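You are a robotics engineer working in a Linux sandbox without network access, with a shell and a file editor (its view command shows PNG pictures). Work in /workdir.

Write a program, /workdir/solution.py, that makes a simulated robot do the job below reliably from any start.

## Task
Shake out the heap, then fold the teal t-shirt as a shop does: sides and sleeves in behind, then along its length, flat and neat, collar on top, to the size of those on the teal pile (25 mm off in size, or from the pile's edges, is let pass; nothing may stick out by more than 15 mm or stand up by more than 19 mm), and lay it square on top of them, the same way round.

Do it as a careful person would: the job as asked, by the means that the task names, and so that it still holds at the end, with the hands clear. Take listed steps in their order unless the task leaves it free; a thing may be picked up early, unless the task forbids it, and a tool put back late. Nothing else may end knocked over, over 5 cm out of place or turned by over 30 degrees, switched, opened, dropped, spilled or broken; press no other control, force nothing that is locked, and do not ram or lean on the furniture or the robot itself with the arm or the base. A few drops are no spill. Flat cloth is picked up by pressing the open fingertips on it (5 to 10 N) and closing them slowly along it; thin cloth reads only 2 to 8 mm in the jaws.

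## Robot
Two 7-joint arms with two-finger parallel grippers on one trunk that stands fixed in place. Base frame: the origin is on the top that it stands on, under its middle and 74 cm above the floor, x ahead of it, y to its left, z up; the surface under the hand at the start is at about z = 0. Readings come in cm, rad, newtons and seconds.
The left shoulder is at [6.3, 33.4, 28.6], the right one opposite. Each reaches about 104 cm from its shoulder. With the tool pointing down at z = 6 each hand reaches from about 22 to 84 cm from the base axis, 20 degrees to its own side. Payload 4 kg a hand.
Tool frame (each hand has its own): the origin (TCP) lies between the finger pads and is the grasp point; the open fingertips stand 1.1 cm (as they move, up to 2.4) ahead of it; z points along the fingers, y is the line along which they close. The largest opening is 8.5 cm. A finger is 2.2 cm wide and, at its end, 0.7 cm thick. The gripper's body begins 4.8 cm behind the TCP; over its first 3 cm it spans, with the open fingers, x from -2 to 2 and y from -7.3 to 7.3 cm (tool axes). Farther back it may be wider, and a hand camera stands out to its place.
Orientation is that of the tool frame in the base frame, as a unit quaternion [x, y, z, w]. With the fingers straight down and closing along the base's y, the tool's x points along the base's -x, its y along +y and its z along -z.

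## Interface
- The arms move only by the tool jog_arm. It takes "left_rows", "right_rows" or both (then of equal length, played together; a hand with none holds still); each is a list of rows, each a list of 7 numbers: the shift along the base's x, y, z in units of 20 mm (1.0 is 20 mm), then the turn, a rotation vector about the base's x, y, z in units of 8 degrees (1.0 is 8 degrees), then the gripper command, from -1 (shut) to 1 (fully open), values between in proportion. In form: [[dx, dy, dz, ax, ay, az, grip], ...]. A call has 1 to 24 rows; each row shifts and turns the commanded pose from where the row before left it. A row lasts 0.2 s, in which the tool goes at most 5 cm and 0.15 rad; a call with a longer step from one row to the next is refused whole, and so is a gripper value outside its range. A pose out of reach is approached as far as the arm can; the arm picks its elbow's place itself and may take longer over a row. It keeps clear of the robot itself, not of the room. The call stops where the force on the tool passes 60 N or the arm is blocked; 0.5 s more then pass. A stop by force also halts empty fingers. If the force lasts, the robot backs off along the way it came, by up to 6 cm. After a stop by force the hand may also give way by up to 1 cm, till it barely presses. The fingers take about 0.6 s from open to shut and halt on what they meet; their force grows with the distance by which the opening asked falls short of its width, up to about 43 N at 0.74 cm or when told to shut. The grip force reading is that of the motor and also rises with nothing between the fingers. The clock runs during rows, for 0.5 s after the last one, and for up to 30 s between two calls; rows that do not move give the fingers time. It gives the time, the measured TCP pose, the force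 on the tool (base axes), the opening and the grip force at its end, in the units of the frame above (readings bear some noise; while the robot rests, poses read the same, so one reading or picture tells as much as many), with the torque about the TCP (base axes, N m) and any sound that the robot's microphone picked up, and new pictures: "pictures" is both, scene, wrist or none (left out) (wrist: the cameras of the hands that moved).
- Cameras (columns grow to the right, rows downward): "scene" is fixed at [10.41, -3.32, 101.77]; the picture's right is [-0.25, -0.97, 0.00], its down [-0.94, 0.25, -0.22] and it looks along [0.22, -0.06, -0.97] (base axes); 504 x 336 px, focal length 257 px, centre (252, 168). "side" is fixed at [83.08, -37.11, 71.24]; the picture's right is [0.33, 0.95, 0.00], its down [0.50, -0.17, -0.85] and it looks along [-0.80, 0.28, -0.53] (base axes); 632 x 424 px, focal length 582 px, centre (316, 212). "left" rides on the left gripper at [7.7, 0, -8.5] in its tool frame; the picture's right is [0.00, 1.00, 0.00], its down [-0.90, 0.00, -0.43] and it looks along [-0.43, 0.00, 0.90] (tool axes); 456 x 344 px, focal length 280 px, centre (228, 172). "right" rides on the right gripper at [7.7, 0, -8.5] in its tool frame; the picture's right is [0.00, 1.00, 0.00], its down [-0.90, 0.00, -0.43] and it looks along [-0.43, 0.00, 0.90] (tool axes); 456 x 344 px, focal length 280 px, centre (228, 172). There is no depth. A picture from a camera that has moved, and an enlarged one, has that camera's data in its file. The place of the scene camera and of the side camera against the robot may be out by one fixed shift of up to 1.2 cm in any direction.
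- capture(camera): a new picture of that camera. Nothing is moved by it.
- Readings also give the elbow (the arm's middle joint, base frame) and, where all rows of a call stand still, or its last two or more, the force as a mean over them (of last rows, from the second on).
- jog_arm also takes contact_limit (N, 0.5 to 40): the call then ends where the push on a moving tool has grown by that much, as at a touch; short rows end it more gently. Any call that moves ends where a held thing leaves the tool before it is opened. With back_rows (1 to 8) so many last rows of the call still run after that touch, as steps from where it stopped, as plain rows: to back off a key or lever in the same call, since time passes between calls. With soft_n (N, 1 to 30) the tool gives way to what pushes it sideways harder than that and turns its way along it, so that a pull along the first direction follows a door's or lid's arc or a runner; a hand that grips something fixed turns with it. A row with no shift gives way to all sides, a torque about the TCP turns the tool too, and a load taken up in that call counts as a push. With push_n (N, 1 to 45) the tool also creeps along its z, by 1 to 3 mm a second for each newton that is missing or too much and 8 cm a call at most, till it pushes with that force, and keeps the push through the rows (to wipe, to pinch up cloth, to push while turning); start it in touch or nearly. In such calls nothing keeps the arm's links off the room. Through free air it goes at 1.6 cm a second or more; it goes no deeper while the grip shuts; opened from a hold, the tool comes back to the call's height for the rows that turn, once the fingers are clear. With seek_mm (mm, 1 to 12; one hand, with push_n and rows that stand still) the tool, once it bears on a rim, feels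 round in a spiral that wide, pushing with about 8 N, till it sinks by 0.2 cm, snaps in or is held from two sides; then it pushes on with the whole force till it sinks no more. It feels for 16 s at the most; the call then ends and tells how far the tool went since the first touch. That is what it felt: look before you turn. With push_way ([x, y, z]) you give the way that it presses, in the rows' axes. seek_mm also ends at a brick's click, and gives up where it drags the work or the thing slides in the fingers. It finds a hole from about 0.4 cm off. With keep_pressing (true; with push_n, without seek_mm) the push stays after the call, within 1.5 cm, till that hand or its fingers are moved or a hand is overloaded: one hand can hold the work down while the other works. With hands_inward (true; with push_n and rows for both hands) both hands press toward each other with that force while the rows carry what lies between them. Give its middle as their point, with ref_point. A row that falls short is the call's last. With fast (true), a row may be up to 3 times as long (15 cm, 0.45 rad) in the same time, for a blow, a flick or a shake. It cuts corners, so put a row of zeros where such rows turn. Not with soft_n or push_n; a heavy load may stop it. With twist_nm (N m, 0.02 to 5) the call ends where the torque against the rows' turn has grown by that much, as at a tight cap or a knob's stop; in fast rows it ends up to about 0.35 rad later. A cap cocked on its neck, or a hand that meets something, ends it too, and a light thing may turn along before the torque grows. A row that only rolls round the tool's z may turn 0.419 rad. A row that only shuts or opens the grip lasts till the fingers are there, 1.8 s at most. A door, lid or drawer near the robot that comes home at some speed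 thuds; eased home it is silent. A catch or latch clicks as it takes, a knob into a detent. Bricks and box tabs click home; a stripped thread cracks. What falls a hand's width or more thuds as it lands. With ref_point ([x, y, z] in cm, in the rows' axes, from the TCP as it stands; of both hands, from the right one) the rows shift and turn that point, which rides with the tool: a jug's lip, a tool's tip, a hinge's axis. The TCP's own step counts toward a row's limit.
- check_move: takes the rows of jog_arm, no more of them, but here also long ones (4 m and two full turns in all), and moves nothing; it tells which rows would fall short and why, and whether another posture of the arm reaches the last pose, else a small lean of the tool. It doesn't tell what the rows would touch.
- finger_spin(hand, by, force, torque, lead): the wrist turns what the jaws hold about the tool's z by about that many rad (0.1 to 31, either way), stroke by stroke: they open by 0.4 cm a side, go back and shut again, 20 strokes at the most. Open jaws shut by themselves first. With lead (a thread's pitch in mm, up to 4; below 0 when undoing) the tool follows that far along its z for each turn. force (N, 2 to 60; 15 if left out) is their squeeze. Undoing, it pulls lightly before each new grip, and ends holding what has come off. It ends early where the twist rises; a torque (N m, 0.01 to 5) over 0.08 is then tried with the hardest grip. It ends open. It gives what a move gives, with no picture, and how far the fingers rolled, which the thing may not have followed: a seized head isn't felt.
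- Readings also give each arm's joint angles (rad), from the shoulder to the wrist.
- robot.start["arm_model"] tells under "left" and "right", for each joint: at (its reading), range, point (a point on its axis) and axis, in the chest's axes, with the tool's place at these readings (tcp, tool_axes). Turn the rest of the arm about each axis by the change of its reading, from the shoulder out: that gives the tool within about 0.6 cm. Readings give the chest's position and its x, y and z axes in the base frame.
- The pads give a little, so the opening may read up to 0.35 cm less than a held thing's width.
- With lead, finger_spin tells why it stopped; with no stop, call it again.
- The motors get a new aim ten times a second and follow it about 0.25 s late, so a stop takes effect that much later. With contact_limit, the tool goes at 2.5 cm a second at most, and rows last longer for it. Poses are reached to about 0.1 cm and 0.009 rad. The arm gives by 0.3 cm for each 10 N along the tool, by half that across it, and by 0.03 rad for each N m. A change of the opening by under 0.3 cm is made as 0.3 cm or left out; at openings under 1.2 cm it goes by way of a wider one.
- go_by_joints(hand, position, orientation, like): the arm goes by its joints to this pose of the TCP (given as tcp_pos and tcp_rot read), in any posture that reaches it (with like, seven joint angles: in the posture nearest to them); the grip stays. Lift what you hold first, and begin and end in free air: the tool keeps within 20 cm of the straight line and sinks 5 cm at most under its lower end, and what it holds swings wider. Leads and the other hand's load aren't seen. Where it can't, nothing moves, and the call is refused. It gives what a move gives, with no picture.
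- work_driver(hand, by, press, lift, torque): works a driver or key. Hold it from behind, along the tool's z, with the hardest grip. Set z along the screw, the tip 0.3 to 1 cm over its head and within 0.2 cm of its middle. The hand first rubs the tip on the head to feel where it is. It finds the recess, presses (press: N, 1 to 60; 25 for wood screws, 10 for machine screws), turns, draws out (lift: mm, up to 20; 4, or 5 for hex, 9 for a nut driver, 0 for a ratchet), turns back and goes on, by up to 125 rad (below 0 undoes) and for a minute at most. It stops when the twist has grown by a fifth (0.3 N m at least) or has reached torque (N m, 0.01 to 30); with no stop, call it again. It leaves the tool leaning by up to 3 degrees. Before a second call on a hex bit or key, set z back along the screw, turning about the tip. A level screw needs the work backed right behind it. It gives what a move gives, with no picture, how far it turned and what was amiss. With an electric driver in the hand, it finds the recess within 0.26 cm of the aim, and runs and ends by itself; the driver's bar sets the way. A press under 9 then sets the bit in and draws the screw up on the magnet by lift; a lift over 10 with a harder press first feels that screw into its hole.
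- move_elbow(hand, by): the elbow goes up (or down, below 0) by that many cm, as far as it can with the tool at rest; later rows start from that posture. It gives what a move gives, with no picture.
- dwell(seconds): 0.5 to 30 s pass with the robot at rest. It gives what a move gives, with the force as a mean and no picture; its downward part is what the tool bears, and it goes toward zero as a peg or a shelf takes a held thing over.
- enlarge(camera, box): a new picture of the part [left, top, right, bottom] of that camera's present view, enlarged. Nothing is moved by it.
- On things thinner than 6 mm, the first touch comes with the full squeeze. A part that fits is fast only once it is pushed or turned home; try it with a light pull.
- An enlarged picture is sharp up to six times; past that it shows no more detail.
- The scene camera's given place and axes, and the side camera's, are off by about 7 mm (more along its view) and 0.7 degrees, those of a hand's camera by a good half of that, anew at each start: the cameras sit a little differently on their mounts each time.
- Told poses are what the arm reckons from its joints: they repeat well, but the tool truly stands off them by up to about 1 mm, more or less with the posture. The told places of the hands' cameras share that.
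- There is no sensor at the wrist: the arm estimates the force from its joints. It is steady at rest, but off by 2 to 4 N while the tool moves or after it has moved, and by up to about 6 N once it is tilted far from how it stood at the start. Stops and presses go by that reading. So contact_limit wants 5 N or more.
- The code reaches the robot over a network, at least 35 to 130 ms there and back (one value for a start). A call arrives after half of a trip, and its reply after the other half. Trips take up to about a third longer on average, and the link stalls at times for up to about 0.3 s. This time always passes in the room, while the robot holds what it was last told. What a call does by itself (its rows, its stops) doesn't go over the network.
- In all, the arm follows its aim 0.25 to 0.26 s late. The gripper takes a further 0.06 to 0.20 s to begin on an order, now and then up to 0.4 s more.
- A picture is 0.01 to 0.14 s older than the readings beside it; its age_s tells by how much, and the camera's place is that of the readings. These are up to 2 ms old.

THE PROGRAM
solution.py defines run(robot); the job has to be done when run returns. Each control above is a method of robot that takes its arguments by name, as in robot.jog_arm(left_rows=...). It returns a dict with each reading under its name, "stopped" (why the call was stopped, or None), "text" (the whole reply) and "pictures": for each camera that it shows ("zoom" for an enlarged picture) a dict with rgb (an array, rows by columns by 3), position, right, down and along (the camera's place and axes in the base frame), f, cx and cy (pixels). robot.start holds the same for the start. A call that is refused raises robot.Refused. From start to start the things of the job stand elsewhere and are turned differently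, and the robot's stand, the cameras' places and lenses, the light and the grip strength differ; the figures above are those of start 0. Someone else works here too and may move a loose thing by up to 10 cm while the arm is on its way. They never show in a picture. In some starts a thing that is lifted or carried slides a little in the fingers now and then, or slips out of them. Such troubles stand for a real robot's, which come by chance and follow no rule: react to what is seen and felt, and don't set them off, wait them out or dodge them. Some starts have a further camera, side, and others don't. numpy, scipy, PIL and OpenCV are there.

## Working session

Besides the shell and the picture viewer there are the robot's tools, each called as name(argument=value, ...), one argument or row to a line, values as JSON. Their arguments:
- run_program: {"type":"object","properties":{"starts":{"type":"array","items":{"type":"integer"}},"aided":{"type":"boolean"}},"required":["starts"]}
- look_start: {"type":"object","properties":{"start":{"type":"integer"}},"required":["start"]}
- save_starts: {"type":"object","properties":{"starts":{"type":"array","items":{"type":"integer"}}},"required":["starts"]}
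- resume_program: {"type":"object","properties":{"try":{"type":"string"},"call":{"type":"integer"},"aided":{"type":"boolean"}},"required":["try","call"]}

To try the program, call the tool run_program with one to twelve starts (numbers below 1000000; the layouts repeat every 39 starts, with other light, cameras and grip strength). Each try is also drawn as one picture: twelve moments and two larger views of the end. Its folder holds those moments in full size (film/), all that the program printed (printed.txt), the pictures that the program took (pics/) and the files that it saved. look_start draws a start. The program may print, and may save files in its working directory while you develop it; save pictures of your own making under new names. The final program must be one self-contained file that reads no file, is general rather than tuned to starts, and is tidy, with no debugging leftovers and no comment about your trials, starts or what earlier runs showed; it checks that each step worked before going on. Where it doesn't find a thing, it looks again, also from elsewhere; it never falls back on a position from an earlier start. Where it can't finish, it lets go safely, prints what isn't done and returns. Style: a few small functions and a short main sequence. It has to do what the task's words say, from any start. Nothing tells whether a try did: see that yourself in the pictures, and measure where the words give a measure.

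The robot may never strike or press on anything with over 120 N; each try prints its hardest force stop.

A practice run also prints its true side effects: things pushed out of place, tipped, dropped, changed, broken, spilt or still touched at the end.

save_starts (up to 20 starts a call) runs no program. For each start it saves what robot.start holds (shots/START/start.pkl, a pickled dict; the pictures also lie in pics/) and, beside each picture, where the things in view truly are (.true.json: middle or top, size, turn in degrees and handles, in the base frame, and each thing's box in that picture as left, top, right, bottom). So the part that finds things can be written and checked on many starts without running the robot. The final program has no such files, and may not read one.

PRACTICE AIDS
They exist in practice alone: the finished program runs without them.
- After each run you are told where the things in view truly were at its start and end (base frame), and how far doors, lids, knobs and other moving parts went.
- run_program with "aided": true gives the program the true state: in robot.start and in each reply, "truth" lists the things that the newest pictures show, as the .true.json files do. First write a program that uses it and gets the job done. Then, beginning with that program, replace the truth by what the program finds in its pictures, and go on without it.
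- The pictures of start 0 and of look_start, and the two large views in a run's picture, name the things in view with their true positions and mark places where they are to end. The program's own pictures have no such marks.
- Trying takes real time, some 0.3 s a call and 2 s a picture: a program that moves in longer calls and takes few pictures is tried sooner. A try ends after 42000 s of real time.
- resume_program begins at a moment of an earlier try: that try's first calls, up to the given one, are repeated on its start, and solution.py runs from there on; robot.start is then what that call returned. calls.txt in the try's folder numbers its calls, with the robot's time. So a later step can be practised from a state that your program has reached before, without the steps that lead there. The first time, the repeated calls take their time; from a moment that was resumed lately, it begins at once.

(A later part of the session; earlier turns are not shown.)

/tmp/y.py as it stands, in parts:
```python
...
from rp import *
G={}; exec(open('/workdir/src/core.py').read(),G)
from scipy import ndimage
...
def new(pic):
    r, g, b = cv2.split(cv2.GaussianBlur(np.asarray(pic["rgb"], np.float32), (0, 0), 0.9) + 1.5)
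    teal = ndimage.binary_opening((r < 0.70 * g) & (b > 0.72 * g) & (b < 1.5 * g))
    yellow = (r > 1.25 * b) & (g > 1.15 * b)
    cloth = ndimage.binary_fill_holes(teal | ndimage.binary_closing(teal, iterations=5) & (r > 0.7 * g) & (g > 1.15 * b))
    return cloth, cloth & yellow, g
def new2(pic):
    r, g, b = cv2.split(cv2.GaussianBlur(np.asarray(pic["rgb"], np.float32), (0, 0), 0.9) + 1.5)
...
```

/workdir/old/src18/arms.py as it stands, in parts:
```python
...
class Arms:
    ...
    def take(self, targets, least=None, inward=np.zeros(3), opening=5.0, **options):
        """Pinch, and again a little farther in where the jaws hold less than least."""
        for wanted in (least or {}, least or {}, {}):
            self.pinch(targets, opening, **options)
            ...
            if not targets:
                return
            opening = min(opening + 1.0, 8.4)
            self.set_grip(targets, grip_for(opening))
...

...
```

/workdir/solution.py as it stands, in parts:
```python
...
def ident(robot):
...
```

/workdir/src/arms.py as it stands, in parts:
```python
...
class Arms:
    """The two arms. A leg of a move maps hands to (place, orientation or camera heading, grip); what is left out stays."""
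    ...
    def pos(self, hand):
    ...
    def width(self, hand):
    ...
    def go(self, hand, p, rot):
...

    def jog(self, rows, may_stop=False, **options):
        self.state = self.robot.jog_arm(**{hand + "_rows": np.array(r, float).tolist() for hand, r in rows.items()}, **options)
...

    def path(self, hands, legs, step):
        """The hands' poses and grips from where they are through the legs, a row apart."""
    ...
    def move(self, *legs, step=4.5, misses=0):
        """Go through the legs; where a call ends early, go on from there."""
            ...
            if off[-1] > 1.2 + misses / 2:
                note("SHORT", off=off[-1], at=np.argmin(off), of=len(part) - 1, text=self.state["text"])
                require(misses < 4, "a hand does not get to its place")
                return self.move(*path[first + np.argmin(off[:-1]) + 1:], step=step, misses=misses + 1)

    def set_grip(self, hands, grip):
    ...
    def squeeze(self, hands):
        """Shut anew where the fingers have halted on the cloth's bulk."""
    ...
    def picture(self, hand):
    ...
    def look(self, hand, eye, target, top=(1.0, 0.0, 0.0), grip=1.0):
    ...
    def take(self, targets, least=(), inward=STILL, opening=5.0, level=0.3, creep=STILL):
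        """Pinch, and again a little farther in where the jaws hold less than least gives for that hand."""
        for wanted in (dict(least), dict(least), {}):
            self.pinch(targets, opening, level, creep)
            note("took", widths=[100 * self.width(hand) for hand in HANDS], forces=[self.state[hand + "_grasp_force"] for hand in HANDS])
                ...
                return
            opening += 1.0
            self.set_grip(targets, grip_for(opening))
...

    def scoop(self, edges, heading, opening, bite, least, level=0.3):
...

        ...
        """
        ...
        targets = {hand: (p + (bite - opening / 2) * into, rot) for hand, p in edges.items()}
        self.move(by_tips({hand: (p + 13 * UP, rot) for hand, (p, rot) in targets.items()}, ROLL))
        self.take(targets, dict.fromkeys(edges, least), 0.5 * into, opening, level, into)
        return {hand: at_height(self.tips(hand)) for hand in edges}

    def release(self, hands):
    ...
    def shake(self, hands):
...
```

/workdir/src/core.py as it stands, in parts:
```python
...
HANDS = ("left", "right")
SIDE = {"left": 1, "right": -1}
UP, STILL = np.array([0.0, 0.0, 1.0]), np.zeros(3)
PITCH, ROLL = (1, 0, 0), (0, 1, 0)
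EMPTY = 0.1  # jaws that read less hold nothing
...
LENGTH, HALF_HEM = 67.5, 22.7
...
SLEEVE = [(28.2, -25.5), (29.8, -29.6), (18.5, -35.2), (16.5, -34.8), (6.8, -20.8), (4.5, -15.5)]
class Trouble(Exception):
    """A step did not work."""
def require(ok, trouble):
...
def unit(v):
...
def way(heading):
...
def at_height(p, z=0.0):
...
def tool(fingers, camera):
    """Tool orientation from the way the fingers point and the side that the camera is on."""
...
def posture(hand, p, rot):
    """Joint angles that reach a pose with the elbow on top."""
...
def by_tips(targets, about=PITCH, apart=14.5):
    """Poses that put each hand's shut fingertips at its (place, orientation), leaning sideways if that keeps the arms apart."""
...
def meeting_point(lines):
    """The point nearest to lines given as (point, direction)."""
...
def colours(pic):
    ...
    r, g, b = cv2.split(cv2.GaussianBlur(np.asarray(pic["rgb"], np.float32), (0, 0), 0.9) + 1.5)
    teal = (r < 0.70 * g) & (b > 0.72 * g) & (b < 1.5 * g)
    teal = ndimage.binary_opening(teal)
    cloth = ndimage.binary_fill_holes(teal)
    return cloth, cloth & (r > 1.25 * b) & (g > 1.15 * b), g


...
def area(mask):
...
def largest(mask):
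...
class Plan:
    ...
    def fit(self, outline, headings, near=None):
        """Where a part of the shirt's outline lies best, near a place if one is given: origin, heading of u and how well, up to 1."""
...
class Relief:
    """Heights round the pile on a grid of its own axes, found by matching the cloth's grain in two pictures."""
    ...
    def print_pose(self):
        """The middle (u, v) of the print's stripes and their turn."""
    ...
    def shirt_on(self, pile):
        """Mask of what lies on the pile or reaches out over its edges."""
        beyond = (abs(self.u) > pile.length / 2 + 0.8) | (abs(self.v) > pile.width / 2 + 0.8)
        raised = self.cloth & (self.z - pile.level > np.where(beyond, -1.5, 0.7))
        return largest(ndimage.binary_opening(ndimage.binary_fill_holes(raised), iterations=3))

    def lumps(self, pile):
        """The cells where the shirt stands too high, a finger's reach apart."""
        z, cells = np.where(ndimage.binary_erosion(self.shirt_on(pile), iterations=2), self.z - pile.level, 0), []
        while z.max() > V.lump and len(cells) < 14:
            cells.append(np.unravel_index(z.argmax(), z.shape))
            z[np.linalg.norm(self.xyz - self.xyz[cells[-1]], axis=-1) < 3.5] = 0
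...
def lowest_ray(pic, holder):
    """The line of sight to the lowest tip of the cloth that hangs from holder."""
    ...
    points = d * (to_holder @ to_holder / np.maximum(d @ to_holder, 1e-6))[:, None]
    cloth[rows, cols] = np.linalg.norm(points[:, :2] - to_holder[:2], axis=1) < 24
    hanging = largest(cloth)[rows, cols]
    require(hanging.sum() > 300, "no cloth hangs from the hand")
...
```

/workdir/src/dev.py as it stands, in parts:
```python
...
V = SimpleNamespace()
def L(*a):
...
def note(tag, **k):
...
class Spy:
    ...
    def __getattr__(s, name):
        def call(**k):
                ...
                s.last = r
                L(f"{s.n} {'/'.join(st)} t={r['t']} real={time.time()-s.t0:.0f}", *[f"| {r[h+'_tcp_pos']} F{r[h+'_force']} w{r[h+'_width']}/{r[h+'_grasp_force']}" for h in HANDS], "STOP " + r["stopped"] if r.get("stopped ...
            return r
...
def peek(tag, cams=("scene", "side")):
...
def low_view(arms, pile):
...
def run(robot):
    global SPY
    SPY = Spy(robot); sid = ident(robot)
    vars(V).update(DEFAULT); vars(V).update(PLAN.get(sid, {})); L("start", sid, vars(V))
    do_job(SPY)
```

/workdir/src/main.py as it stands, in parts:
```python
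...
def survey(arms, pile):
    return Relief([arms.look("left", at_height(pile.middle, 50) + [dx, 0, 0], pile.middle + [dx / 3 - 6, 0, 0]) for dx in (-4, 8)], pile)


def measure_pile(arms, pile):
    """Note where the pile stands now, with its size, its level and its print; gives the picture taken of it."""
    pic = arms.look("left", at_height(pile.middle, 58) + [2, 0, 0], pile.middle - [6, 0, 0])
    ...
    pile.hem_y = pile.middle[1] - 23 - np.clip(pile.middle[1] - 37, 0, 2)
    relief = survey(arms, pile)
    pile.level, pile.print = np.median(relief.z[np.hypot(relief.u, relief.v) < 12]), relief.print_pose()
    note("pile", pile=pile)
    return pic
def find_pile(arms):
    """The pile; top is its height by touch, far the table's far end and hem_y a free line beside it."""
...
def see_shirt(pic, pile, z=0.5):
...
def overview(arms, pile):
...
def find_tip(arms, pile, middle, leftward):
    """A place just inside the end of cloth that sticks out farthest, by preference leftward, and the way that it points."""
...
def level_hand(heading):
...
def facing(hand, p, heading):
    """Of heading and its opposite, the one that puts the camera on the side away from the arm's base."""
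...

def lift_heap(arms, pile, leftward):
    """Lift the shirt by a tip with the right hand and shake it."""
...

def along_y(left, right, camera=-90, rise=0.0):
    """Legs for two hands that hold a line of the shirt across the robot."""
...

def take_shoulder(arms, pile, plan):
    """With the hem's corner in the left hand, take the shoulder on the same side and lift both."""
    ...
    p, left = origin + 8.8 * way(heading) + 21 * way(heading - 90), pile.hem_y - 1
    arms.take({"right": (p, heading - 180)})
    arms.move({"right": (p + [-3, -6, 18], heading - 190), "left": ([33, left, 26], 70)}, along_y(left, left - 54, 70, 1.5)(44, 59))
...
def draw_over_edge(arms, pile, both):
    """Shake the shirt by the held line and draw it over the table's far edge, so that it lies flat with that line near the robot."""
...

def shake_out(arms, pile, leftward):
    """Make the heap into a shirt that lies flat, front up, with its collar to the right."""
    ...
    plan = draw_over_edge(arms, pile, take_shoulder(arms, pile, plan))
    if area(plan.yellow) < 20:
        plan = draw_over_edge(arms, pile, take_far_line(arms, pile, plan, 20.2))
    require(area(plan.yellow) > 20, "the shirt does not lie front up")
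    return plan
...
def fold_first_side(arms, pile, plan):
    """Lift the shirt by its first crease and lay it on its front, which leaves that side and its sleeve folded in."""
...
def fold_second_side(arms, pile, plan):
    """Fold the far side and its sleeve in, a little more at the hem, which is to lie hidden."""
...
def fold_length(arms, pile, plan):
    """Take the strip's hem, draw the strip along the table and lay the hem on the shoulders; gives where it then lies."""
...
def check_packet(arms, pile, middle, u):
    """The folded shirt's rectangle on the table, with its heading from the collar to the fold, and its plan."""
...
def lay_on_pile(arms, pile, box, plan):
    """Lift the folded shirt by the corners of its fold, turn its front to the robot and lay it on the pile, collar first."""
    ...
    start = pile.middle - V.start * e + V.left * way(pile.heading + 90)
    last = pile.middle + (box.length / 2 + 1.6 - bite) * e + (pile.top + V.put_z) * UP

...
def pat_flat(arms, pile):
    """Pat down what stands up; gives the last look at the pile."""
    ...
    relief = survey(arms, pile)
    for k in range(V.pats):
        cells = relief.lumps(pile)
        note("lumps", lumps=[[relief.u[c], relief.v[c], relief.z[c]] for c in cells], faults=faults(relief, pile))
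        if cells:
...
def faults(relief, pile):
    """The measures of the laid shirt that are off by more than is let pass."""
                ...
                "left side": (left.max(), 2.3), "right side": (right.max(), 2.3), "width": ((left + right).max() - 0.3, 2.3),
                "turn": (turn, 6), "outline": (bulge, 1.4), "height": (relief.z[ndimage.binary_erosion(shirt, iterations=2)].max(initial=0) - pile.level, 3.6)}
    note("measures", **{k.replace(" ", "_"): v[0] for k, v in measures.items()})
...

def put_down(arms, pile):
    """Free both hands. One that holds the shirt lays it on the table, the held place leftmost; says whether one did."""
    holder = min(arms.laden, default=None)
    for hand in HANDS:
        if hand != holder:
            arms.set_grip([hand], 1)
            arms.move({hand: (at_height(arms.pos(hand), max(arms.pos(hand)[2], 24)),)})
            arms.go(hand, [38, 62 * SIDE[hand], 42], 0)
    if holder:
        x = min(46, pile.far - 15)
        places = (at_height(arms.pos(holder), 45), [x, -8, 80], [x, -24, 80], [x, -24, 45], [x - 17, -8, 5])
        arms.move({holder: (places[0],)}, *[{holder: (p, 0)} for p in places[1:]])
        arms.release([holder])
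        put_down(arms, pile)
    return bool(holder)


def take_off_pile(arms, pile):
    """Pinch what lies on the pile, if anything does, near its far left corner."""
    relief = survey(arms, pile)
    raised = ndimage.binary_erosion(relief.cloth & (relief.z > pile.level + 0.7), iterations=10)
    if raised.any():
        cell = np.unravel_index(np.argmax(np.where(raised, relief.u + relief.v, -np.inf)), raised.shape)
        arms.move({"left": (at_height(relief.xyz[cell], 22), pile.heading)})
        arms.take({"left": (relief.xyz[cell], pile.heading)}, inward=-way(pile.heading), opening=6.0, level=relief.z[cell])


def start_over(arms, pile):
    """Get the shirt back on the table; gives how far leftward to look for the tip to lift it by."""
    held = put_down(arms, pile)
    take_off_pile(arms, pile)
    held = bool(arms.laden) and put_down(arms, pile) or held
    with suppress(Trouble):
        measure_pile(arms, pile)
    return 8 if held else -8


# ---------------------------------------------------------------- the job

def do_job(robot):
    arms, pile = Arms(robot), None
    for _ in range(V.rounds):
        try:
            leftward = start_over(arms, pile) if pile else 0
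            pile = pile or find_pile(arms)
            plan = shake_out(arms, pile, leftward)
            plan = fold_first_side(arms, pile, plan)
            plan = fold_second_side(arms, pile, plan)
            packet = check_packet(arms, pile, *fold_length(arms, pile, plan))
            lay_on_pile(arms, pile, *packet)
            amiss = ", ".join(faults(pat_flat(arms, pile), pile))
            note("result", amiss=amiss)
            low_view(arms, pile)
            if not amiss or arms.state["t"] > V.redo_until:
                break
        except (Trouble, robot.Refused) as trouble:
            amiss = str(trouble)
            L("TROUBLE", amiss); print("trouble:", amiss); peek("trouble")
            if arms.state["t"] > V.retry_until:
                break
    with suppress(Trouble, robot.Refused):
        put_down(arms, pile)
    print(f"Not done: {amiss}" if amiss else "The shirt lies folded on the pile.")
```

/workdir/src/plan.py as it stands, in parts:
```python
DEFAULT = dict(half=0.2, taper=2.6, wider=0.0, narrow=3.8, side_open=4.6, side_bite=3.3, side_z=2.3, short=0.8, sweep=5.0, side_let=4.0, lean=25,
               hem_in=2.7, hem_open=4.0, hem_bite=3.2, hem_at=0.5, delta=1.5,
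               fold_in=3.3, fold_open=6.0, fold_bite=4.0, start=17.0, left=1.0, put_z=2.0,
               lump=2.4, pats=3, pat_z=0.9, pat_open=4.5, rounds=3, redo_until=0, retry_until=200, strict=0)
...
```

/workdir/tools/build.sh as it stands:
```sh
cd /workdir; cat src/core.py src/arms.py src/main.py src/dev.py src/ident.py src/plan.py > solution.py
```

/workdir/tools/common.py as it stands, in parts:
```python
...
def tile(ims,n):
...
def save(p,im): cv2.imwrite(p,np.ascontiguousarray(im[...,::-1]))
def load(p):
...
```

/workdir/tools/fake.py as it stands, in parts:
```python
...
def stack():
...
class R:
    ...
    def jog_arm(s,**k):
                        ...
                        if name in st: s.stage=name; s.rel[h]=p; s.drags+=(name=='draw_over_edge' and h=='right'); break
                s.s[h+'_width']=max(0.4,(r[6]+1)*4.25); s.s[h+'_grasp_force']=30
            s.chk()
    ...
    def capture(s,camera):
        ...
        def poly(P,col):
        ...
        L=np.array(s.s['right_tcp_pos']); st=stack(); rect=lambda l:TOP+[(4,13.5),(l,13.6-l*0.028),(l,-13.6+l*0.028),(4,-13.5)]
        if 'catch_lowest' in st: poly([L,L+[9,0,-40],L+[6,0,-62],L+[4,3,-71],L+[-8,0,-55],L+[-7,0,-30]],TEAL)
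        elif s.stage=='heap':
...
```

```bash
cd /workdir; python - <<'E'
import re
def sub(path, old, new, count=1):
    s=open(path).read(); assert old in s, (path, old); open(path,'w').write(s.replace(old,new,count))
C,A,M='src/core.py','src/arms.py','src/main.py'
sub(C,'''    teal = (r < 0.70 * g) & (b > 0.72 * g) & (b < 1.5 * g)
    teal = ndimage.binary_opening(teal)
    cloth = ndimage.binary_fill_holes(teal)
    return cloth, cloth & (r > 1.25 * b) & (g > 1.15 * b), g
''','''    teal = ndimage.binary_opening((r < 0.70 * g) & (b > 0.72 * g) & (b < 1.5 * g))
    yellow = (r > 1.4 * b) & (g > 1.3 * b) & (r > g[teal].sum() / max(teal.sum(), 1))
    cloth = ndimage.binary_fill_holes(teal | yellow & ndimage.binary_closing(teal, iterations=10))
    return cloth, cloth & yellow, g
''')
sub(C,'''        raised = self.cloth & (self.z - pile.level > np.where(beyond, -1.5, 0.7))
        return largest(ndimage.binary_opening(ndimage.binary_fill_holes(raised), iterations=3))

    def lumps(self, pile):
        """The cells where the shirt stands too high, a finger's reach apart."""
        z, cells = np.where(ndimage.binary_erosion(self.shirt_on(pile), iterations=2), self.z - pile.level, 0), []
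        while z.max() > V.lump and len(cells) < 14:
''','''        raised = self.cloth & (self.z - pile.top > np.where(beyond, -2.0, 0.35))
        return largest(ndimage.binary_opening(ndimage.binary_fill_holes(raised), iterations=3))

    def excess(self, pile):
        """How far each cell of the laid shirt stands above its usual level."""
        inner = ndimage.binary_erosion(self.shirt_on(pile), iterations=2)
        require(area(inner) > 300, "the shirt does not lie on the pile")
        return np.where(inner, self.z - min(np.median(self.z[inner]), pile.top + 2.2), 0)

    def lumps(self, pile, least):
        """The cells where the shirt stands up by more than least, a finger's reach apart."""
        z, cells = self.excess(pile), []
        while z.max() > least and len(cells) < 14:
''')
sub(A,'''    def jog(self, rows''','''    def unwind(self, hands):
        """Bring the elbow of a free, raised hand back on top where it has wandered off."""
        for hand in hands:
            p, rot = self.pos(hand), self.rot(hand)
            off = abs(self.state[hand + "_joint angles"] - posture(hand, p, rot))[[0, 2]].max()
            if off > 0.8 and p[2] > 12 and hand not in self.laden:
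                note("unwind", hand=hand, off=off)
                self.go(hand, p, rot)

    def jog(self, rows''')
sub(A,'''text=self.state["text"])
                require(misses < 4, "a hand does not get to its place")
''','''text=[l for l in self.state["text"].splitlines() if "reach" in l][:2])
                require(misses < 4, "a hand does not get to its place")
                self.unwind(hands)
''')
sub(A,'''        for wanted in (dict(least), dict(least), {}):
''','''        self.move(by_tips({hand: (at_height(p, level + 12.5), rot) for hand, (p, rot) in targets.items()}, ROLL))
        self.unwind(targets)
        for wanted in (dict(least), dict(least), {}):
''')
sub(A,"opening += 1.0","opening = min(opening + 1.0, 8.4)")
sub(A,'''        self.move(by_tips({hand: (p + 13 * UP, rot) for hand, (p, rot) in targets.items()}, ROLL))
''','')
sub(M,'''    return Relief([arms.look("left", at_height(pile.middle, 50) + [dx, 0, 0], pile.middle + [dx / 3 - 6, 0, 0]) for dx in (-4, 8)], pile)
''','''    pics = [arms.look("left", at_height(pile.middle, 50) + [dx, 0, 0], pile.middle + [dx / 3 - 6, 0, 0]) for dx in (-4, 8)]
    arms.go("left", [54, pile.middle[1], 27], 0)
    return Relief(pics, pile)
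''')
sub(M,"with its size, its level and its print","with its size and its print")
sub(M,'''    relief = survey(arms, pile)
    pile.level, pile.print = np.median(relief.z[np.hypot(relief.u, relief.v) < 12]), relief.print_pose()
''','''    pile.print = survey(arms, pile).print_pose()
''')
s=open(M).read()
a,b=s.index('def lift_heap'),s.index('def along_y')
s=s[:a]+'''def stand_by(arms, hand):
    arms.go(hand, [58, 40 * SIDE[hand], 27], level_hand(-100 * SIDE[hand]))


def take_tip(arms, pile, leftward):
    """Take the shirt on the table by a tip with the right hand."""
    plan = overview(arms, pile)
    stand_by(arms, "left")
    p, heading = find_tip(arms, pile, plan.xyz[plan.cloth].mean(0), leftward)
    arms.take({"right": (p, facing("right", p, heading))}, inward=-1.5 * way(heading))


def catch_lowest(arms, holder, catcher):
    """Lift the shirt high with one hand, shake it and take its lowest tip with the other; gives the hanging length."""
    side = SIDE[catcher]
    arms.move({holder: (at_height(arms.pos(holder), 22),)}, *[{holder: ([x, -8 * side, z], 30 * side)} for x, z in ((44, 60), (45, 99))])
    arms.shake([holder])
    top, ahead = arms.pos(holder), way(-88 * side)
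    for _ in range(3):
        arms.move({catcher: ([59, 16 * side, 27], level_hand(-115 * side), 1)})
        first = lowest_ray(arms.picture(catcher), top)
        require(np.linalg.norm(top - sum(first)) > 40, "the shirt does not hang out")
        arms.move({catcher: (sum(first) - 17 * ahead + 1.8 * UP, level_hand(-88 * side))})
        tip = meeting_point([first, lowest_ray(arms.picture(catcher), top)])
        note("tip", first=sum(first), tip=tip, length=np.linalg.norm(top - tip))
        if np.linalg.norm(tip - sum(first)) < 14:
            arms.move({catcher: (tip - 9 * ahead + 2 * UP,)}, {catcher: (tip + 0.5 * ahead + 2 * UP,)}, step=3)
            arms.set_grip([catcher], -1)
            arms.squeeze([catcher])
            if arms.width(catcher) > EMPTY:
                arms.laden.add(catcher)
                return np.linalg.norm(top - tip)
            arms.move({catcher: (tip - 15 * ahead, level_hand(-88 * side), 1)})
    raise Trouble("the lowest tip was not caught")


def lay_diagonal(arms, pile, holder, catcher):
    """Shake the shirt by the held place and the one farthest from it, lay it down toward the robot and free the right hand."""
    length, side = catch_lowest(arms, holder, catcher), SIDE[catcher]
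    x0, left = min(55, pile.far - 10), pile.hem_y - 1
    x1, right = max(22, x0 - 30), left - min(68, length - 7)
    y = {"left": left, "right": right}

    def both(x, z):
        return {"left": ([x, left, z], 70), "right": ([x, right, z], 0 if holder == "right" else V.twist)}

    arms.move({holder: ([44, (y[holder] - 8 * side) / 2, 80], 10),
               catcher: ([46, max(y[catcher], -35), 42], tool([0.4, -0.8 * side, -1], way(80 * side)))}, both(x0, 54))
    arms.shake(HANDS)
    if holder == "left": peek("diag")
    arms.move(both(x0 - 1, 44), both(x1, 13))
    arms.set_grip(["right"], 0.2)
    arms.move({"right": ([x1 + 6, right + 4, 30], -10, 1)})
    require(length > 57, "the shirt was not held across its diagonal")
    return see_shirt(arms.look("right", [x0 - 3, right + 26, 54], [x0 - 9, right + 26, 0]), pile)


def bare_shoulder(arms, pile):
    """Lay the shirt down by its diagonal till a sleeve lies open on the side of the hem's corner that the left hand holds.

    Gives a place on that sleeve's shoulder and the heading to the hem.
    """
    for holder, catcher in (("right", "left"), ("left", "right"), ("left", "right")):
        plan = lay_diagonal(arms, pile, holder, catcher)
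        origin, heading, score = plan.fit(SLEEVE, range(90, 181, 3))
        off = origin + LENGTH * way(heading) + HALF_HEM * way(heading - 90) - at_height(arms.pos("left"))
        note("diagonal", neck=origin + 2.2 * way(heading), heading=heading, score=score, yellow=area(plan.yellow), off=off)
        if score > 0.58 and heading > 127 and np.linalg.norm(off - [-13, 4, 0]) < 9 and not (V.force and holder == "right" and arms.state["t"] > 200):
            return origin + 8.8 * way(heading) + 21 * way(heading - 90), heading
        stand_by(arms, "right")
    raise Trouble("no sleeve lies open")


'''+s[b:]
a,b=s.index('def take_shoulder'),s.index('    arms.take({"right": (p, heading - 180)})')
s=s[:a]+'''def take_shoulder(arms, pile):
    """With the hem's corner in the left hand, take the shoulder on the same side and lift both."""
    (p, heading), left = bare_shoulder(arms, pile), pile.hem_y - 1
'''+s[b:]
a,b=s.index('def shake_out'),s.index('    if area(plan.yellow) < 20:')
s=s[:a]+'''def shake_out(arms, pile):
    """Make the shirt that the right hand holds lie flat, front up, with its collar to the right."""
    plan = draw_over_edge(arms, pile, take_shoulder(arms, pile))
    note("flat", area=area(plan.cloth), yellow=area(plan.yellow))
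    if V.cycles and arms.state["t"] > 300:
        return plan
'''+s[b:]
s=s.replace("area(plan.yellow) < 20","area(plan.yellow) < 12").replace('area(plan.yellow) > 20','area(plan.yellow) >= 12')
s=s.replace("last = pile.middle + (box.length / 2 + 1.6 - bite) * e +","last = pile.middle + (box.length / 2 + 1.6 - bite) * e + V.last_left * way(pile.heading + 90) +")
s=s.replace('''    for k in range(V.pats):
        cells = relief.lumps(pile)
''','''    for k, least in enumerate((0.5, 0.55, 0.9, 1.3, 1.3)):
        cells = relief.lumps(pile, least)
''')
s=s.replace('''"height": (relief.z[ndimage.binary_erosion(shirt, iterations=2)].max(initial=0) - pile.level, 3.6)}''','''"height": (relief.excess(pile).max(), 1.8)}''')
a,b=s.index('def put_down'),s.index('# ---------------------------------------------------------------- the job')
s=s[:a]+'''def put_down(arms, pile):
    """Free both hands. One that holds the shirt lays it on the table, the held place leftmost."""
    holder = min(arms.laden, default=None)
    for hand in HANDS:
        if hand != holder:
            arms.set_grip([hand], 1)
            with suppress(Trouble):
                arms.move({hand: (at_height(arms.pos(hand), max(arms.pos(hand)[2], 24)),)})
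            arms.go(hand, [38, 62 * SIDE[hand], 42], 0)
    if holder:
        x = min(46, pile.far - 15)
        places = (at_height(arms.pos(holder), 45), [x, -8, 80], [x, -24, 80], [x, -24, 45], [x - 17, -8, 5])
        with suppress(Trouble):
            arms.move({holder: (places[0],)}, *[{holder: (p, 0)} for p in places[1:]])
            arms.release([holder])
        arms.laden.clear()
        put_down(arms, pile)


def take_again(arms, pile):
    """Take the shirt anew with the right hand: by the collar's end if it lies on the pile, else by a tip."""
    leftward = 8 if arms.laden else -8
    put_down(arms, pile)
    relief = survey(arms, pile)
    raised = ndimage.binary_erosion(relief.cloth & (relief.z > pile.top + 0.6), iterations=5)
    if area(raised) < 40:
        return take_tip(arms, pile, leftward)
    collar = pile.middle + (2.3 - pile.length / 2) * way(pile.heading) - 6 * way(pile.heading + 90)
    p = min(relief.xyz[raised], key=lambda p: np.linalg.norm(p - collar))
    note("back", p=p, collar=collar)
    p += unit(collar - p) * min(3.5, np.linalg.norm(collar - p))
    stand_by(arms, "left")
    arms.go("right", [44, 0, 32], 10)
    arms.take({"right": (p, pile.heading)}, inward=2 * way(pile.heading), level=pile.top + 1.5)


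'''+s[b:]
a=s.index('def do_job')
s=s[:a]+'''def do_job(robot):
    arms, pile = Arms(robot), None
    for turn in range(V.rounds):
        try:
            if pile:
                take_again(arms, pile)
            else:
                pile = find_pile(arms)
                take_tip(arms, pile, 0)
            plan = shake_out(arms, pile)
            if V.cycles and arms.state["t"] > 300:
                if arms.state["t"] > V.redo_until: break
                continue
            plan = fold_first_side(arms, pile, plan)
            plan = fold_second_side(arms, pile, plan)
            packet = check_packet(arms, pile, *fold_length(arms, pile, plan))
            lay_on_pile(arms, pile, *packet)
            amiss = ", ".join(faults(pat_flat(arms, pile), pile))
            note("result", amiss=amiss)
            low_view(arms, pile)
            if not amiss and not V.cycles or arms.state["t"] > V.redo_until:
                break
        except (Trouble, robot.Refused) as trouble:
            amiss = str(trouble)
            L("TROUBLE", amiss); print("trouble:", amiss); peek("trouble")
            if arms.state["t"] > V.retry_until:
                break
    with suppress(Trouble, robot.Refused):
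        put_down(arms, pile)
    print(f"Not done: {amiss}" if amiss else "The shirt lies folded on the pile.")
'''
open(M,'w').write(s)
D='src/dev.py'
sub(D,'''F{r[h+'_force']} w{r[h+'_width']}/{r[h+'_grasp_force']}"''','''F{r[h+'_force']} w{r[h+'_width']}/{r[h+'_grasp_force']} q{np.round(r[h+'_joint angles'][:3], 1).tolist()}"''')
sub(D,'''sid = ident(robot)
    vars(V).update(DEFAULT); vars(V).update(PLAN.get(sid, {}))''','''sid = int(round(100 * (abs(robot.start["left_tcp_pos"][1]) + robot.start["right_tcp_pos"][0]))) % len(PLAN)
    vars(V).update(DEFAULT); vars(V).update(PLAN[sid])''')
open('src/plan.py','w').write('''DEFAULT = dict(half=0.2, taper=2.4, wider=0.2, narrow=3.5, side_open=4.6, side_bite=3.3, side_z=2.3, short=0.8, sweep=5.0, side_let=4.0, lean=25,
               hem_in=2.7, hem_open=4.0, hem_bite=3.2, hem_at=0.5, delta=0.4,
               fold_in=3.3, fold_open=6.0, fold_bite=4.0, start=17.0, left=0.3, last_left=-0.6, put_z=2.0,
               pat_z=0.9, pat_open=4.5, rounds=6, redo_until=720, retry_until=760, strict=0, cycles=1, force=1, twist=0)
PLAN = [dict(twist=0), dict(twist=-70)]
''')
open('tools/build.sh','w').write('cd /workdir; cat src/core.py src/arms.py src/main.py src/dev.py src/plan.py > solution.py\n')
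F='tools/fake.py'
sub(F,"if 'catch_lowest' in st: poly(","if 'catch_lowest' in st: L=np.array(s.s[('right' if camera=='left' else 'left')+'_tcp_pos']); poly(")
sub(F,"""                s.s[h+'_width']=max(""","""                if 'catch_lowest' in stack(): s.drags=0; s.stage='heap'
                s.s[h+'_width']=max(""")
E
sh tools/build.sh; python /tmp/y.py 2>&1 | head -14 | cut -c1-100; time python tools/fake.py 0 6 13
```

```text
19 41 [[5, 0, 6], [0, 0, 0], [53, 55, 55], [0, 0, 0], [0, 0, 0]]
19 42 [[12, 0, 13], [0, 0, 0], [54, 60, 60], [0, 0, 0], [0, 0, 0]]
19 49 [[11, 0, 14], [0, 0, 0], [49, 54, 54], [48, 52, 52], [45, 49, 49]]
19 50 [[0, 0, 0], [0, 0, 0], [54, 57, 57], [0, 0, 0], [0, 0, 0]]
19 53 [[13, 0, 16], [0, 0, 0], [54, 59, 59], [0, 0, 0], [0, 0, 0]]
19 57 [[9, 0, 10], [0, 0, 0], [43, 51, 50], [0, 0, 0], [0, 0, 0]]
19 58 [[7, 0, 9], [0, 0, 0], [52, 2, 55], [52, 1, 55], [50, 53, 53], [0, 0, 0], [0, 0, 0]]
19 61 [[10, 0, 11], [0, 0, 0], [54, 58, 58], [0, 0, 0], [0, 0, 0]]
19 65 [[13, 0, 15], [0, 0, 0], [51, 54, 54], [0, 0, 0], [0, 0, 0]]
19 66 [[10, 0, 12], [0, 0, 0], [53, 56, 56], [0, 0, 0], [0, 0, 0]]
19 72 [[5, 0, 7], [0, 0, 0], [53, 56, 56], [0, 0, 0], [0, 0, 0]]
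19 74 [[12, 0, 14], [0, 0, 0], [55, 58, 58], [0, 0, 0], [0, 0, 0]]
18 0 [[13, 0, 15], [0, 0, 0], [52, 57, 57], [0, 0, 0], [0, 0, 0]]
18 2 [[0, 0, 1], [0, 0, 0], [49, 54, 54], [0, 0, 0]]
Not done: length
start 0 time 736 draw_over_edge
    ('lay_on_pile', 'q2 left') (-0.37, [20.0, 34.0, 47.0])
Not done: length
start 6 time 747 draw_over_edge
    ('take_again/take', 'arms') (1.28, [[58.0, 40.0, 27.0], [35.0, 33.0, 21.0], 14, 33])
    ('take_again/take/pinch', 'arms') (1.29, [[58.0, 40.0, 27.0], [35.0, 33.0, 18.0], 14, 32])
Not done: length
start 13 time 739 draw_over_edge
real	0m23.149s
user	0m22.877s
sys	0m0.369s
```

```bash
cd /workdir; python - <<'E'
def sub(path, old, new, count=1):
    s=open(path).read(); assert old in s, (path, old); open(path,'w').write(s.replace(old,new,count))
M='src/main.py'
sub(M,'''def stand_by(arms, hand):
    arms.go(hand, [58, 40 * SIDE[hand], 27], level_hand(-100 * SIDE[hand]))


''','')
sub(M,'''    stand_by(arms, "left")
    p, heading = find_tip''','''    p, heading = find_tip''')
sub(M,'''    arms.shake([holder])
''','''    arms.shake([holder])
    arms.go(catcher, [58, 40 * side, 27], level_hand(-100 * side))
''')
sub(M,'''        stand_by(arms, "right")
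''','')
sub(M,'''    stand_by(arms, "left")
''','''    arms.park("left")
''')
sub(M,'''arms.go(hand, [38, 62 * SIDE[hand], 42], 0)''','''arms.park(hand)''')
sub('src/arms.py','''    def unwind(''','''    def park(self, hand):
        self.go(hand, [38, 62 * SIDE[hand], 42], 0)

    def unwind(''')
E
sh tools/build.sh; time python tools/fake.py 0 6 13 19 21 8 25 23
```

```text
Not done: length
start 0 time 740 draw_over_edge
    ('lay_on_pile', 'q2 left') (-0.37, [20.0, 34.0, 47.0])
Not done: length
start 6 time 751 draw_over_edge
    ('take_again/take', 'arms') (1.16, [[38.0, 62.0, 42.0], [35.0, 33.0, 21.0], 15, 29])
Not done: length
start 13 time 743 draw_over_edge
Not done: length
start 19 time 747 draw_over_edge
    ('take_again/take', 'arms') (-2.65, [[38.0, 62.0, 42.0], [25.0, 34.0, 21.0], 15, 29])
    ('take_again/take', 'pole right') (2.93, [25.0, 34.0, 21.0])
    ('take_again/take/pinch', 'arms') (0.45, [[38.0, 62.0, 42.0], [25.0, 34.0, 18.0], 15, 29])
Not done: length
start 21 time 745 draw_over_edge
    ('lay_on_pile', 'q2 left') (-0.3, [23.0, 31.0, 47.0])
    ('shake_out/take_shoulder/bare_shoulder', 'table right') (-13.33, [51.0, -3.0, -3.0])
Not done: length
start 8 time 747 draw_over_edge
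Not done: length
start 25 time 745 draw_over_edge
Not done: length
start 23 time 747 draw_over_edge
    ('shake_out/take_shoulder/bare_shoulder', 'table right') (-16.09, [58.0, 2.0, -5.0])
real	0m55.453s
user	0m54.900s
sys	0m0.710s
```

```bash
cd /workdir; python - <<'E'
def sub(path, old, new, count=1):
    s=open(path).read(); assert old in s, (path, old); open(path,'w').write(s.replace(old,new,count))
sub('src/arms.py','[38, 62 * SIDE[hand], 42]','[32, 72 * SIDE[hand], 34]')
sub('src/core.py','''    cloth[rows, cols] = np.linalg.norm(points[:, :2] - to_holder[:2], axis=1) < 24
''','''    cloth[rows, cols] = (np.linalg.norm(points[:, :2] - to_holder[:2], axis=1) < 24) & (points[:, 2] + pic["position"][2] > 15)
''')
E
sh tools/build.sh; time python tools/fake.py 6 19 21 23; python - <<'E'
import sys; sys.path.insert(0,'/workdir/tools')
from common import *
ims=[cv2.resize(load(f'/workdir/shots/{s}/pics/000_scene.png')['rgb'],None,fx=0.9,fy=0.9) for s in (19,21,6)]
save('/workdir/view/a.png',tile(ims,3))
E
```

```text
Not done: length
start 6 time 753 draw_over_edge
    ('take_again/take', 'arms') (2.48, [[32.0, 72.0, 34.0], [35.0, 33.0, 21.0], 15, 29])
Not done: length
start 19 time 749 draw_over_edge
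    ('take_again/take', 'pole right') (2.93, [25.0, 34.0, 21.0])
    ('take_again/take', 'arms') (-0.69, [[32.0, 72.0, 34.0], [25.0, 34.0, 21.0], 15, 29])
    ('take_again/take/pinch', 'arms') (1.79, [[32.0, 72.0, 34.0], [25.0, 34.0, 18.0], 15, 29])
Not done: length
start 21 time 743 draw_over_edge
    ('lay_on_pile', 'q2 left') (-0.3, [23.0, 31.0, 47.0])
Not done: length
start 23 time 745 draw_over_edge
real	0m28.614s
user	0m28.170s
sys	0m0.501s
```

View /workdir/view/a.png

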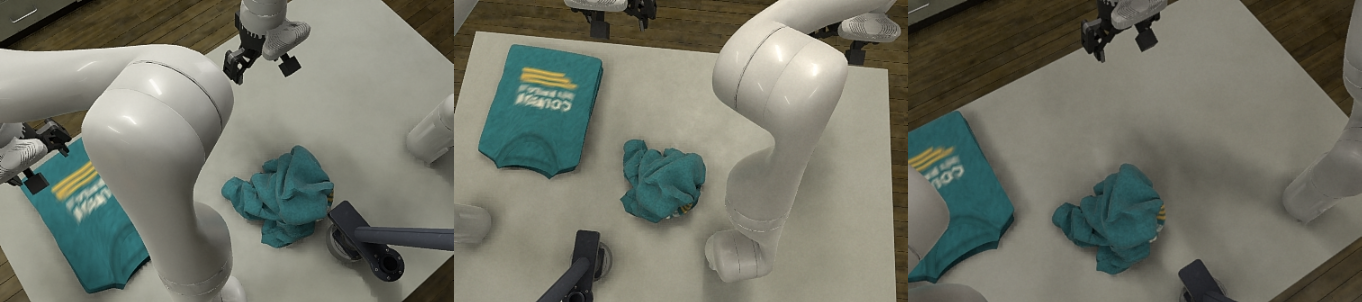

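```bash
cd /workdir; python - <<'E'
def sub(path, old, new, count=1):
    s=open(path).read(); assert old in s, (path, old); open(path,'w').write(s.replace(old,new,count))
M='src/main.py'
sub(M,'(2.3 - pile.length / 2) * way(pile.heading) - 6 * way','(1.8 - pile.length / 2) * way(pile.heading) - 7 * way')
sub(M,'''    arms.go("right", [44, 0, 32], 10)
    arms.take({"right": (p, pile.heading)}''','''    arms.go("right", [44, 0, 32], 50)
    arms.take({"right": (p, pile.heading + 70)}''')
E
sh tools/build.sh; time python tools/fake.py 6 19 21 0 13
```

```text
Not done: length
start 6 time 753 draw_over_edge
Not done: length
start 19 time 749 draw_over_edge
Not done: length
start 21 time 743 draw_over_edge
    ('lay_on_pile', 'q2 left') (-0.3, [23.0, 31.0, 47.0])
Not done: length
start 0 time 742 draw_over_edge
    ('lay_on_pile', 'q2 left') (-0.37, [20.0, 34.0, 47.0])
Not done: length
start 13 time 746 draw_over_edge
real	0m36.301s
user	0m35.835s
sys	0m0.611s
```

run_program(
  starts=[78,80,84,85,86,90,91,97,99,101,103,108],
  aided=true,
)

```text
start 78: the program ran to its end; ended at 846 s after 366 calls; force stops 0; side effects: none; picture: runs/020_start78/film.png
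truly, at the start (base frame, cm): teal t-shirt middle [18.2, -11.7, 4.4], its own corners (two of the hem, then the upper outer ends) [[27.6, -12.3, 0.4], [16.8, -13.4, 0.2], [28.1, -0.2, 1.2], [24.0, -18.6, 0.1]], the middle of its top edge [7.7, -6.9, 0.4], 12% lying open; folded teal t-shirt middle [36.9, 24.4, 2.9], turned 90.0 degrees; folded teal t-shirt middle [35.1, 25.3, 0.9], turned 87.0 degrees
truly, at the end (base frame, cm): teal t-shirt middle [33.7, -17.2, 2.6], its own corners (two of the hem, then the upper outer ends) [[40.0, -17.9, 0.2], [38.6, -20.1, 0.1], [44.3, -11.9, 2.6], [31.1, -23.8, 6.7]], the middle of its top edge [19.3, -7.8, 2.8], 22% lying open
trouble: no sleeve lies open
trouble: no sleeve lies open
Not done: no sleeve lies open

start 80: the program ran to its end; ended at 870 s after 381 calls; force stops 0; side effects: none; picture: runs/020_start80/film.png
truly, at the start (base frame, cm): teal t-shirt middle [21.3, 5.7, 4.4], its own corners (two of the hem, then the upper outer ends) [[30.7, 6.4, 0.4], [20.2, 3.8, 0.2], [29.5, 18.5, 1.2], [28.1, -0.4, 0.1]], the middle of its top edge [10.3, 9.0, 0.4], 12% lying open; folded teal t-shirt middle [46.4, 39.9, 2.9], turned 94.0 degrees; folded teal t-shirt middle [44.7, 40.2, 0.9], turned 91.0 degrees
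truly, at the end (base frame, cm): teal t-shirt middle [43.0, -23.3, 3.7], its own corners (two of the hem, then the upper outer ends) [[37.4, -29.1, 3.4], [30.2, -9.7, 0.2], [42.6, -23.8, 5.1], [53.8, -26.4, 0.1]], the middle of its top edge [38.9, -24.1, 0.2], 19% lying open
trouble: the fingers do not get hold of the cloth
trouble: the fingers do not get hold of the cloth
trouble: the fingers do not get hold of the cloth
trouble: no sleeve lies open
Not done: no sleeve lies open

start 84: the program ran to its end; ended at 971 s after 433 calls; force stops 0; side effects: none; picture: runs/020_start84/film.png
truly, at the start (base frame, cm): teal t-shirt middle [25.0, 5.4, 4.4], its own corners (two of the hem, then the upper outer ends) [[34.4, 5.2, 0.4], [23.7, 3.6, 0.2], [34.3, 17.3, 1.2], [31.2, -1.3, 0.1]], the middle of its top edge [14.3, 9.6, 0.4], 12% lying open; folded teal t-shirt middle [52.2, 39.5, 2.9], turned 91.0 degrees; folded teal t-shirt middle [50.4, 40.1, 0.9], turned 89.0 degrees
truly, at the end (base frame, cm): teal t-shirt middle [41.3, -21.5, 3.5], its own corners (two of the hem, then the upper outer ends) [[39.8, -8.3, 4.1], [30.2, -13.5, 3.2], [47.6, -17.7, 1.7], [50.9, -29.6, 0.7]], the middle of its top edge [48.6, -28.5, 0.2], 18% lying open
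trouble: no sleeve lies open
trouble: no sleeve lies open
trouble: no sleeve lies open
Not done: no sleeve lies open

start 85: the program ran to its end; ended at 886 s after 387 calls; force stops 0; side effects: none; picture: runs/020_start85/film.png
truly, at the start (base frame, cm): teal t-shirt middle [21.0, -4.1, 4.4], its own corners (two of the hem, then the upper outer ends) [[30.4, -3.1, 0.4], [19.9, -6.0, 0.2], [28.8, 8.9, 1.2], [27.9, -10.0, 0.1]], the middle of its top edge [9.8, -1.0, 0.4], 12% lying open; folded teal t-shirt middle [44.4, 30.3, 2.9], turned 96.0 degrees; folded teal t-shirt middle [42.8, 30.3, 0.9], turned 93.0 degrees
truly, at the end (base frame, cm): teal t-shirt middle [35.4, -19.2, 3.6], its own corners (two of the hem, then the upper outer ends) [[44.5, -21.3, 0.6], [37.4, -17.0, 0.1], [37.7, -33.7, 0.1], [38.9, -13.7, 6.6]], the middle of its top edge [26.4, -13.3, 4.0], 17% lying open
trouble: the fingers do not get hold of the cloth
trouble: no sleeve lies open
trouble: no sleeve lies open
Not done: no sleeve lies open

start 86: the program ran to its end; ended at 851 s after 353 calls; force stops 0; side effects: none; picture: runs/020_start86/film.png
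truly, at the start (base frame, cm): teal t-shirt middle [57.8, -12.2, 4.4], its own corners (two of the hem, then the upper outer ends) [[57.0, -2.8, 0.3], [59.6, -13.2, 0.2], [45.2, -4.2, 1.2], [63.7, -5.3, 0.1]], the middle of its top edge [54.6, -23.1, 0.5], 12% lying open
truly, at the end (base frame, cm): teal t-shirt middle [40.6, -23.3, 4.0], its own corners (two of the hem, then the upper outer ends) [[45.9, -27.6, 0.2], [38.8, -18.5, 0.1], [54.2, -35.2, 1.2], [38.5, -14.5, 1.3]], the middle of its top edge [40.6, -15.0, 6.1], 17% lying open
trouble: no sleeve lies open
trouble: no sleeve lies open
Not done: no sleeve lies open

start 90: the program ran to its end; ended at 395 s after 197 calls; force stops 0; side effects: run shirt is still touched; picture: runs/020_start90/film.png
truly, at the start (base frame, cm): teal t-shirt middle [25.8, -6.4, 4.4], its own corners (two of the hem, then the upper outer ends) [[35.2, -5.4, 0.4], [24.8, -8.4, 0.2], [33.5, 6.6, 1.2], [32.8, -12.3, 0.1]], the middle of its top edge [14.7, -3.5, 0.4], 12% lying open; folded teal t-shirt middle [40.0, 30.4, 2.9], turned 93.0 degrees; folded teal t-shirt middle [38.3, 30.8, 0.9], turned 90.0 degrees
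truly, at the end (base frame, cm): teal t-shirt middle [36.2, 66.8, -4.3], its own corners (two of the hem, then the upper outer ends) [[32.3, 67.9, 35.6], [33.9, 61.4, -9.1], [37.4, 64.9, -38.7], [38.9, 74.8, -11.0]], the middle of its top edge [33.3, 67.4, -27.5], 6% lying open
trouble: the shirt does not lie flat
trouble: the cloth slipped from the fingers
trouble: the cloth slipped from the fingers
trouble: the fingers do not get hold of the cloth
trouble: the shirt is not in sight
trouble: the shirt is not in sight
Not done: the shirt is not in sight

start 91: the program ran to its end; ended at 804 s after 356 calls; force stops 0; side effects: none; picture: runs/020_start91/film.png
truly, at the start (base frame, cm): teal t-shirt middle [53.2, -28.8, 4.4], its own corners (two of the hem, then the upper outer ends) [[54.0, -38.2, 0.3], [51.4, -27.8, 0.2], [65.8, -36.9, 1.2], [47.3, -35.7, 0.1]], the middle of its top edge [56.4, -17.9, 0.5], 12% lying open
truly, at the end (base frame, cm): teal t-shirt middle [52.3, 22.9, 5.0], its own corners (two of the hem, then the upper outer ends) [[44.1, 13.1, 4.1], [40.4, 31.1, 4.6], [44.5, 22.9, 4.3], [40.4, 23.3, 4.0]], the middle of its top edge [32.5, 22.3, 4.1], 32% lying open
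trouble: the fingers do not get hold of the cloth
trouble: the fingers do not get hold of the cloth
trouble: the fingers do not get hold of the cloth
trouble: the fingers do not get hold of the cloth
trouble: the fingers do not get hold of the cloth
Not done: the fingers do not get hold of the cloth

start 97: the program ran to its end; ended at 873 s after 384 calls; force stops 0; side effects: none; picture: runs/020_start97/film.png
truly, at the start (base frame, cm): teal t-shirt middle [17.0, 4.4, 4.4], its own corners (two of the hem, then the upper outer ends) [[26.3, 2.4, 0.4], [15.5, 2.9, 0.2], [28.5, 14.4, 1.2], [21.8, -3.3, 0.1]], the middle of its top edge [7.4, 10.7, 0.4], 12% lying open; folded teal t-shirt middle [41.4, 40.4, 2.9], turned 93.0 degrees; folded teal t-shirt middle [39.7, 40.7, 0.9], turned 91.0 degrees
truly, at the end (base frame, cm): teal t-shirt middle [42.7, -20.8, 3.2], its own corners (two of the hem, then the upper outer ends) [[42.4, -31.4, 1.6], [28.4, -13.6, 4.3], [45.0, -29.0, 0.1], [39.4, -18.1, 0.1]], the middle of its top edge [58.0, -20.9, 0.9], 20% lying open
trouble: the fingers do not get hold of the cloth
trouble: the fingers do not get hold of the cloth
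trouble: the lowest tip was not caught
trouble: the lowest tip was not caught
Not done: the lowest tip was not caught

start 99: the program ran to its end; ended at 796 s after 354 calls; force stops 0; side effects: none; picture: runs/020_start99/film.png
truly, at the start (base frame, cm): teal t-shirt middle [22.0, -16.5, 4.4], its own corners (two of the hem, then the upper outer ends) [[31.3, -18.2, 0.4], [20.5, -18.1, 0.2], [33.1, -6.2, 1.2], [27.0, -24.1, 0.1]], the middle of its top edge [12.2, -10.5, 0.4], 12% lying open; folded teal t-shirt middle [39.0, 20.0, 2.9], turned 86.0 degrees; folded teal t-shirt middle [37.4, 21.4, 0.9], turned 83.0 degrees
truly, at the end (base frame, cm): teal t-shirt middle [37.4, -18.8, 3.9], its own corners (two of the hem, then the upper outer ends) [[45.7, -25.4, 0.2], [43.5, -11.9, 0.1], [41.7, -32.6, 2.2], [45.3, -9.2, 1.9]], the middle of its top edge [25.3, -9.6, 3.2], 18% lying open
trouble: no sleeve lies open
trouble: no sleeve lies open
Not done: no sleeve lies open

start 101: the program ran to its end; ended at 809 s after 354 calls; force stops 0; side effects: none; picture: runs/020_start101/film.png
truly, at the start (base frame, cm): teal t-shirt middle [34.7, -15.7, 4.4], its own corners (two of the hem, then the upper outer ends) [[43.9, -17.9, 0.4], [33.1, -17.2, 0.2], [46.5, -6.2, 1.2], [39.3, -23.6, 0.1]], the middle of its top edge [25.3, -9.1, 0.4], 12% lying open; folded teal t-shirt middle [50.3, 20.2, 2.9], turned 92.0 degrees; folded teal t-shirt middle [48.5, 20.8, 0.9], turned 89.0 degrees
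truly, at the end (base frame, cm): teal t-shirt middle [38.3, -18.9, 4.0], its own corners (two of the hem, then the upper outer ends) [[43.5, -21.2, 0.1], [42.0, -19.9, 0.2], [34.1, -27.1, 2.4], [47.5, -12.7, 5.3]], the middle of its top edge [32.1, -17.1, 7.7], 16% lying open
trouble: no sleeve lies open
trouble: no sleeve lies open
Not done: no sleeve lies open

start 103: the program ran to its end; ended at 847 s after 370 calls; force stops 0; side effects: none; picture: runs/020_start103/film.png
truly, at the start (base frame, cm): teal t-shirt middle [48.2, -13.9, 4.4], its own corners (two of the hem, then the upper outer ends) [[49.0, -23.2, 0.3], [46.4, -12.8, 0.2], [60.7, -21.9, 1.2], [42.3, -20.7, 0.1]], the middle of its top edge [51.4, -2.9, 0.5], 12% lying open; folded teal t-shirt middle [43.0, 34.9, 2.9], turned 90.0 degrees; folded teal t-shirt middle [41.3, 35.8, 0.9], turned 87.0 degrees
truly, at the end (base frame, cm): teal t-shirt middle [39.6, -19.0, 4.1], its own corners (two of the hem, then the upper outer ends) [[37.3, -29.3, 0.2], [38.5, -25.1, 1.1], [42.3, -32.1, 3.3], [40.8, -12.6, 0.1]], the middle of its top edge [35.0, -9.8, 5.1], 16% lying open
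truly, parts that move: brown carton front bottom flap turns from 90 (shut) to 0 (open) degrees: 0 at the start, 0 to 0 on the way, 0 at the end; brown carton left bottom flap turns from 90 (shut) to 0 (open) degrees: 0 at the start, 0 to 0 on the way, 0 at the end
trouble: no sleeve lies open
trouble: no sleeve lies open
Not done: no sleeve lies open

start 108: the program ran to its end; ended at 967 s after 422 calls; force stops 0; side effects: none; picture: runs/020_start108/film.png
truly, at the start (base frame, cm): teal t-shirt middle [28.5, -6.2, 4.4], its own corners (two of the hem, then the upper outer ends) [[37.6, -3.8, 0.4], [27.8, -8.3, 0.2], [34.3, 7.8, 1.2], [36.2, -11.0, 0.1]], the middle of its top edge [17.1, -4.9, 0.4], 12% lying open; folded teal t-shirt middle [48.3, 29.9, 2.9], turned 81.0 degrees; folded teal t-shirt middle [46.9, 31.1, 0.9], turned 79.0 degrees
truly, at the end (base frame, cm): teal t-shirt middle [37.0, -18.5, 2.8], its own corners (two of the hem, then the upper outer ends) [[47.0, -26.4, 0.7], [44.3, -28.3, 0.3], [42.8, -8.8, 1.1], [31.9, -27.6, 4.3]], the middle of its top edge [28.1, -6.8, 2.0], 20% lying open
trouble: no sleeve lies open
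trouble: the lowest tip was not caught
trouble: no sleeve lies open
Not done: no sleeve lies open
```

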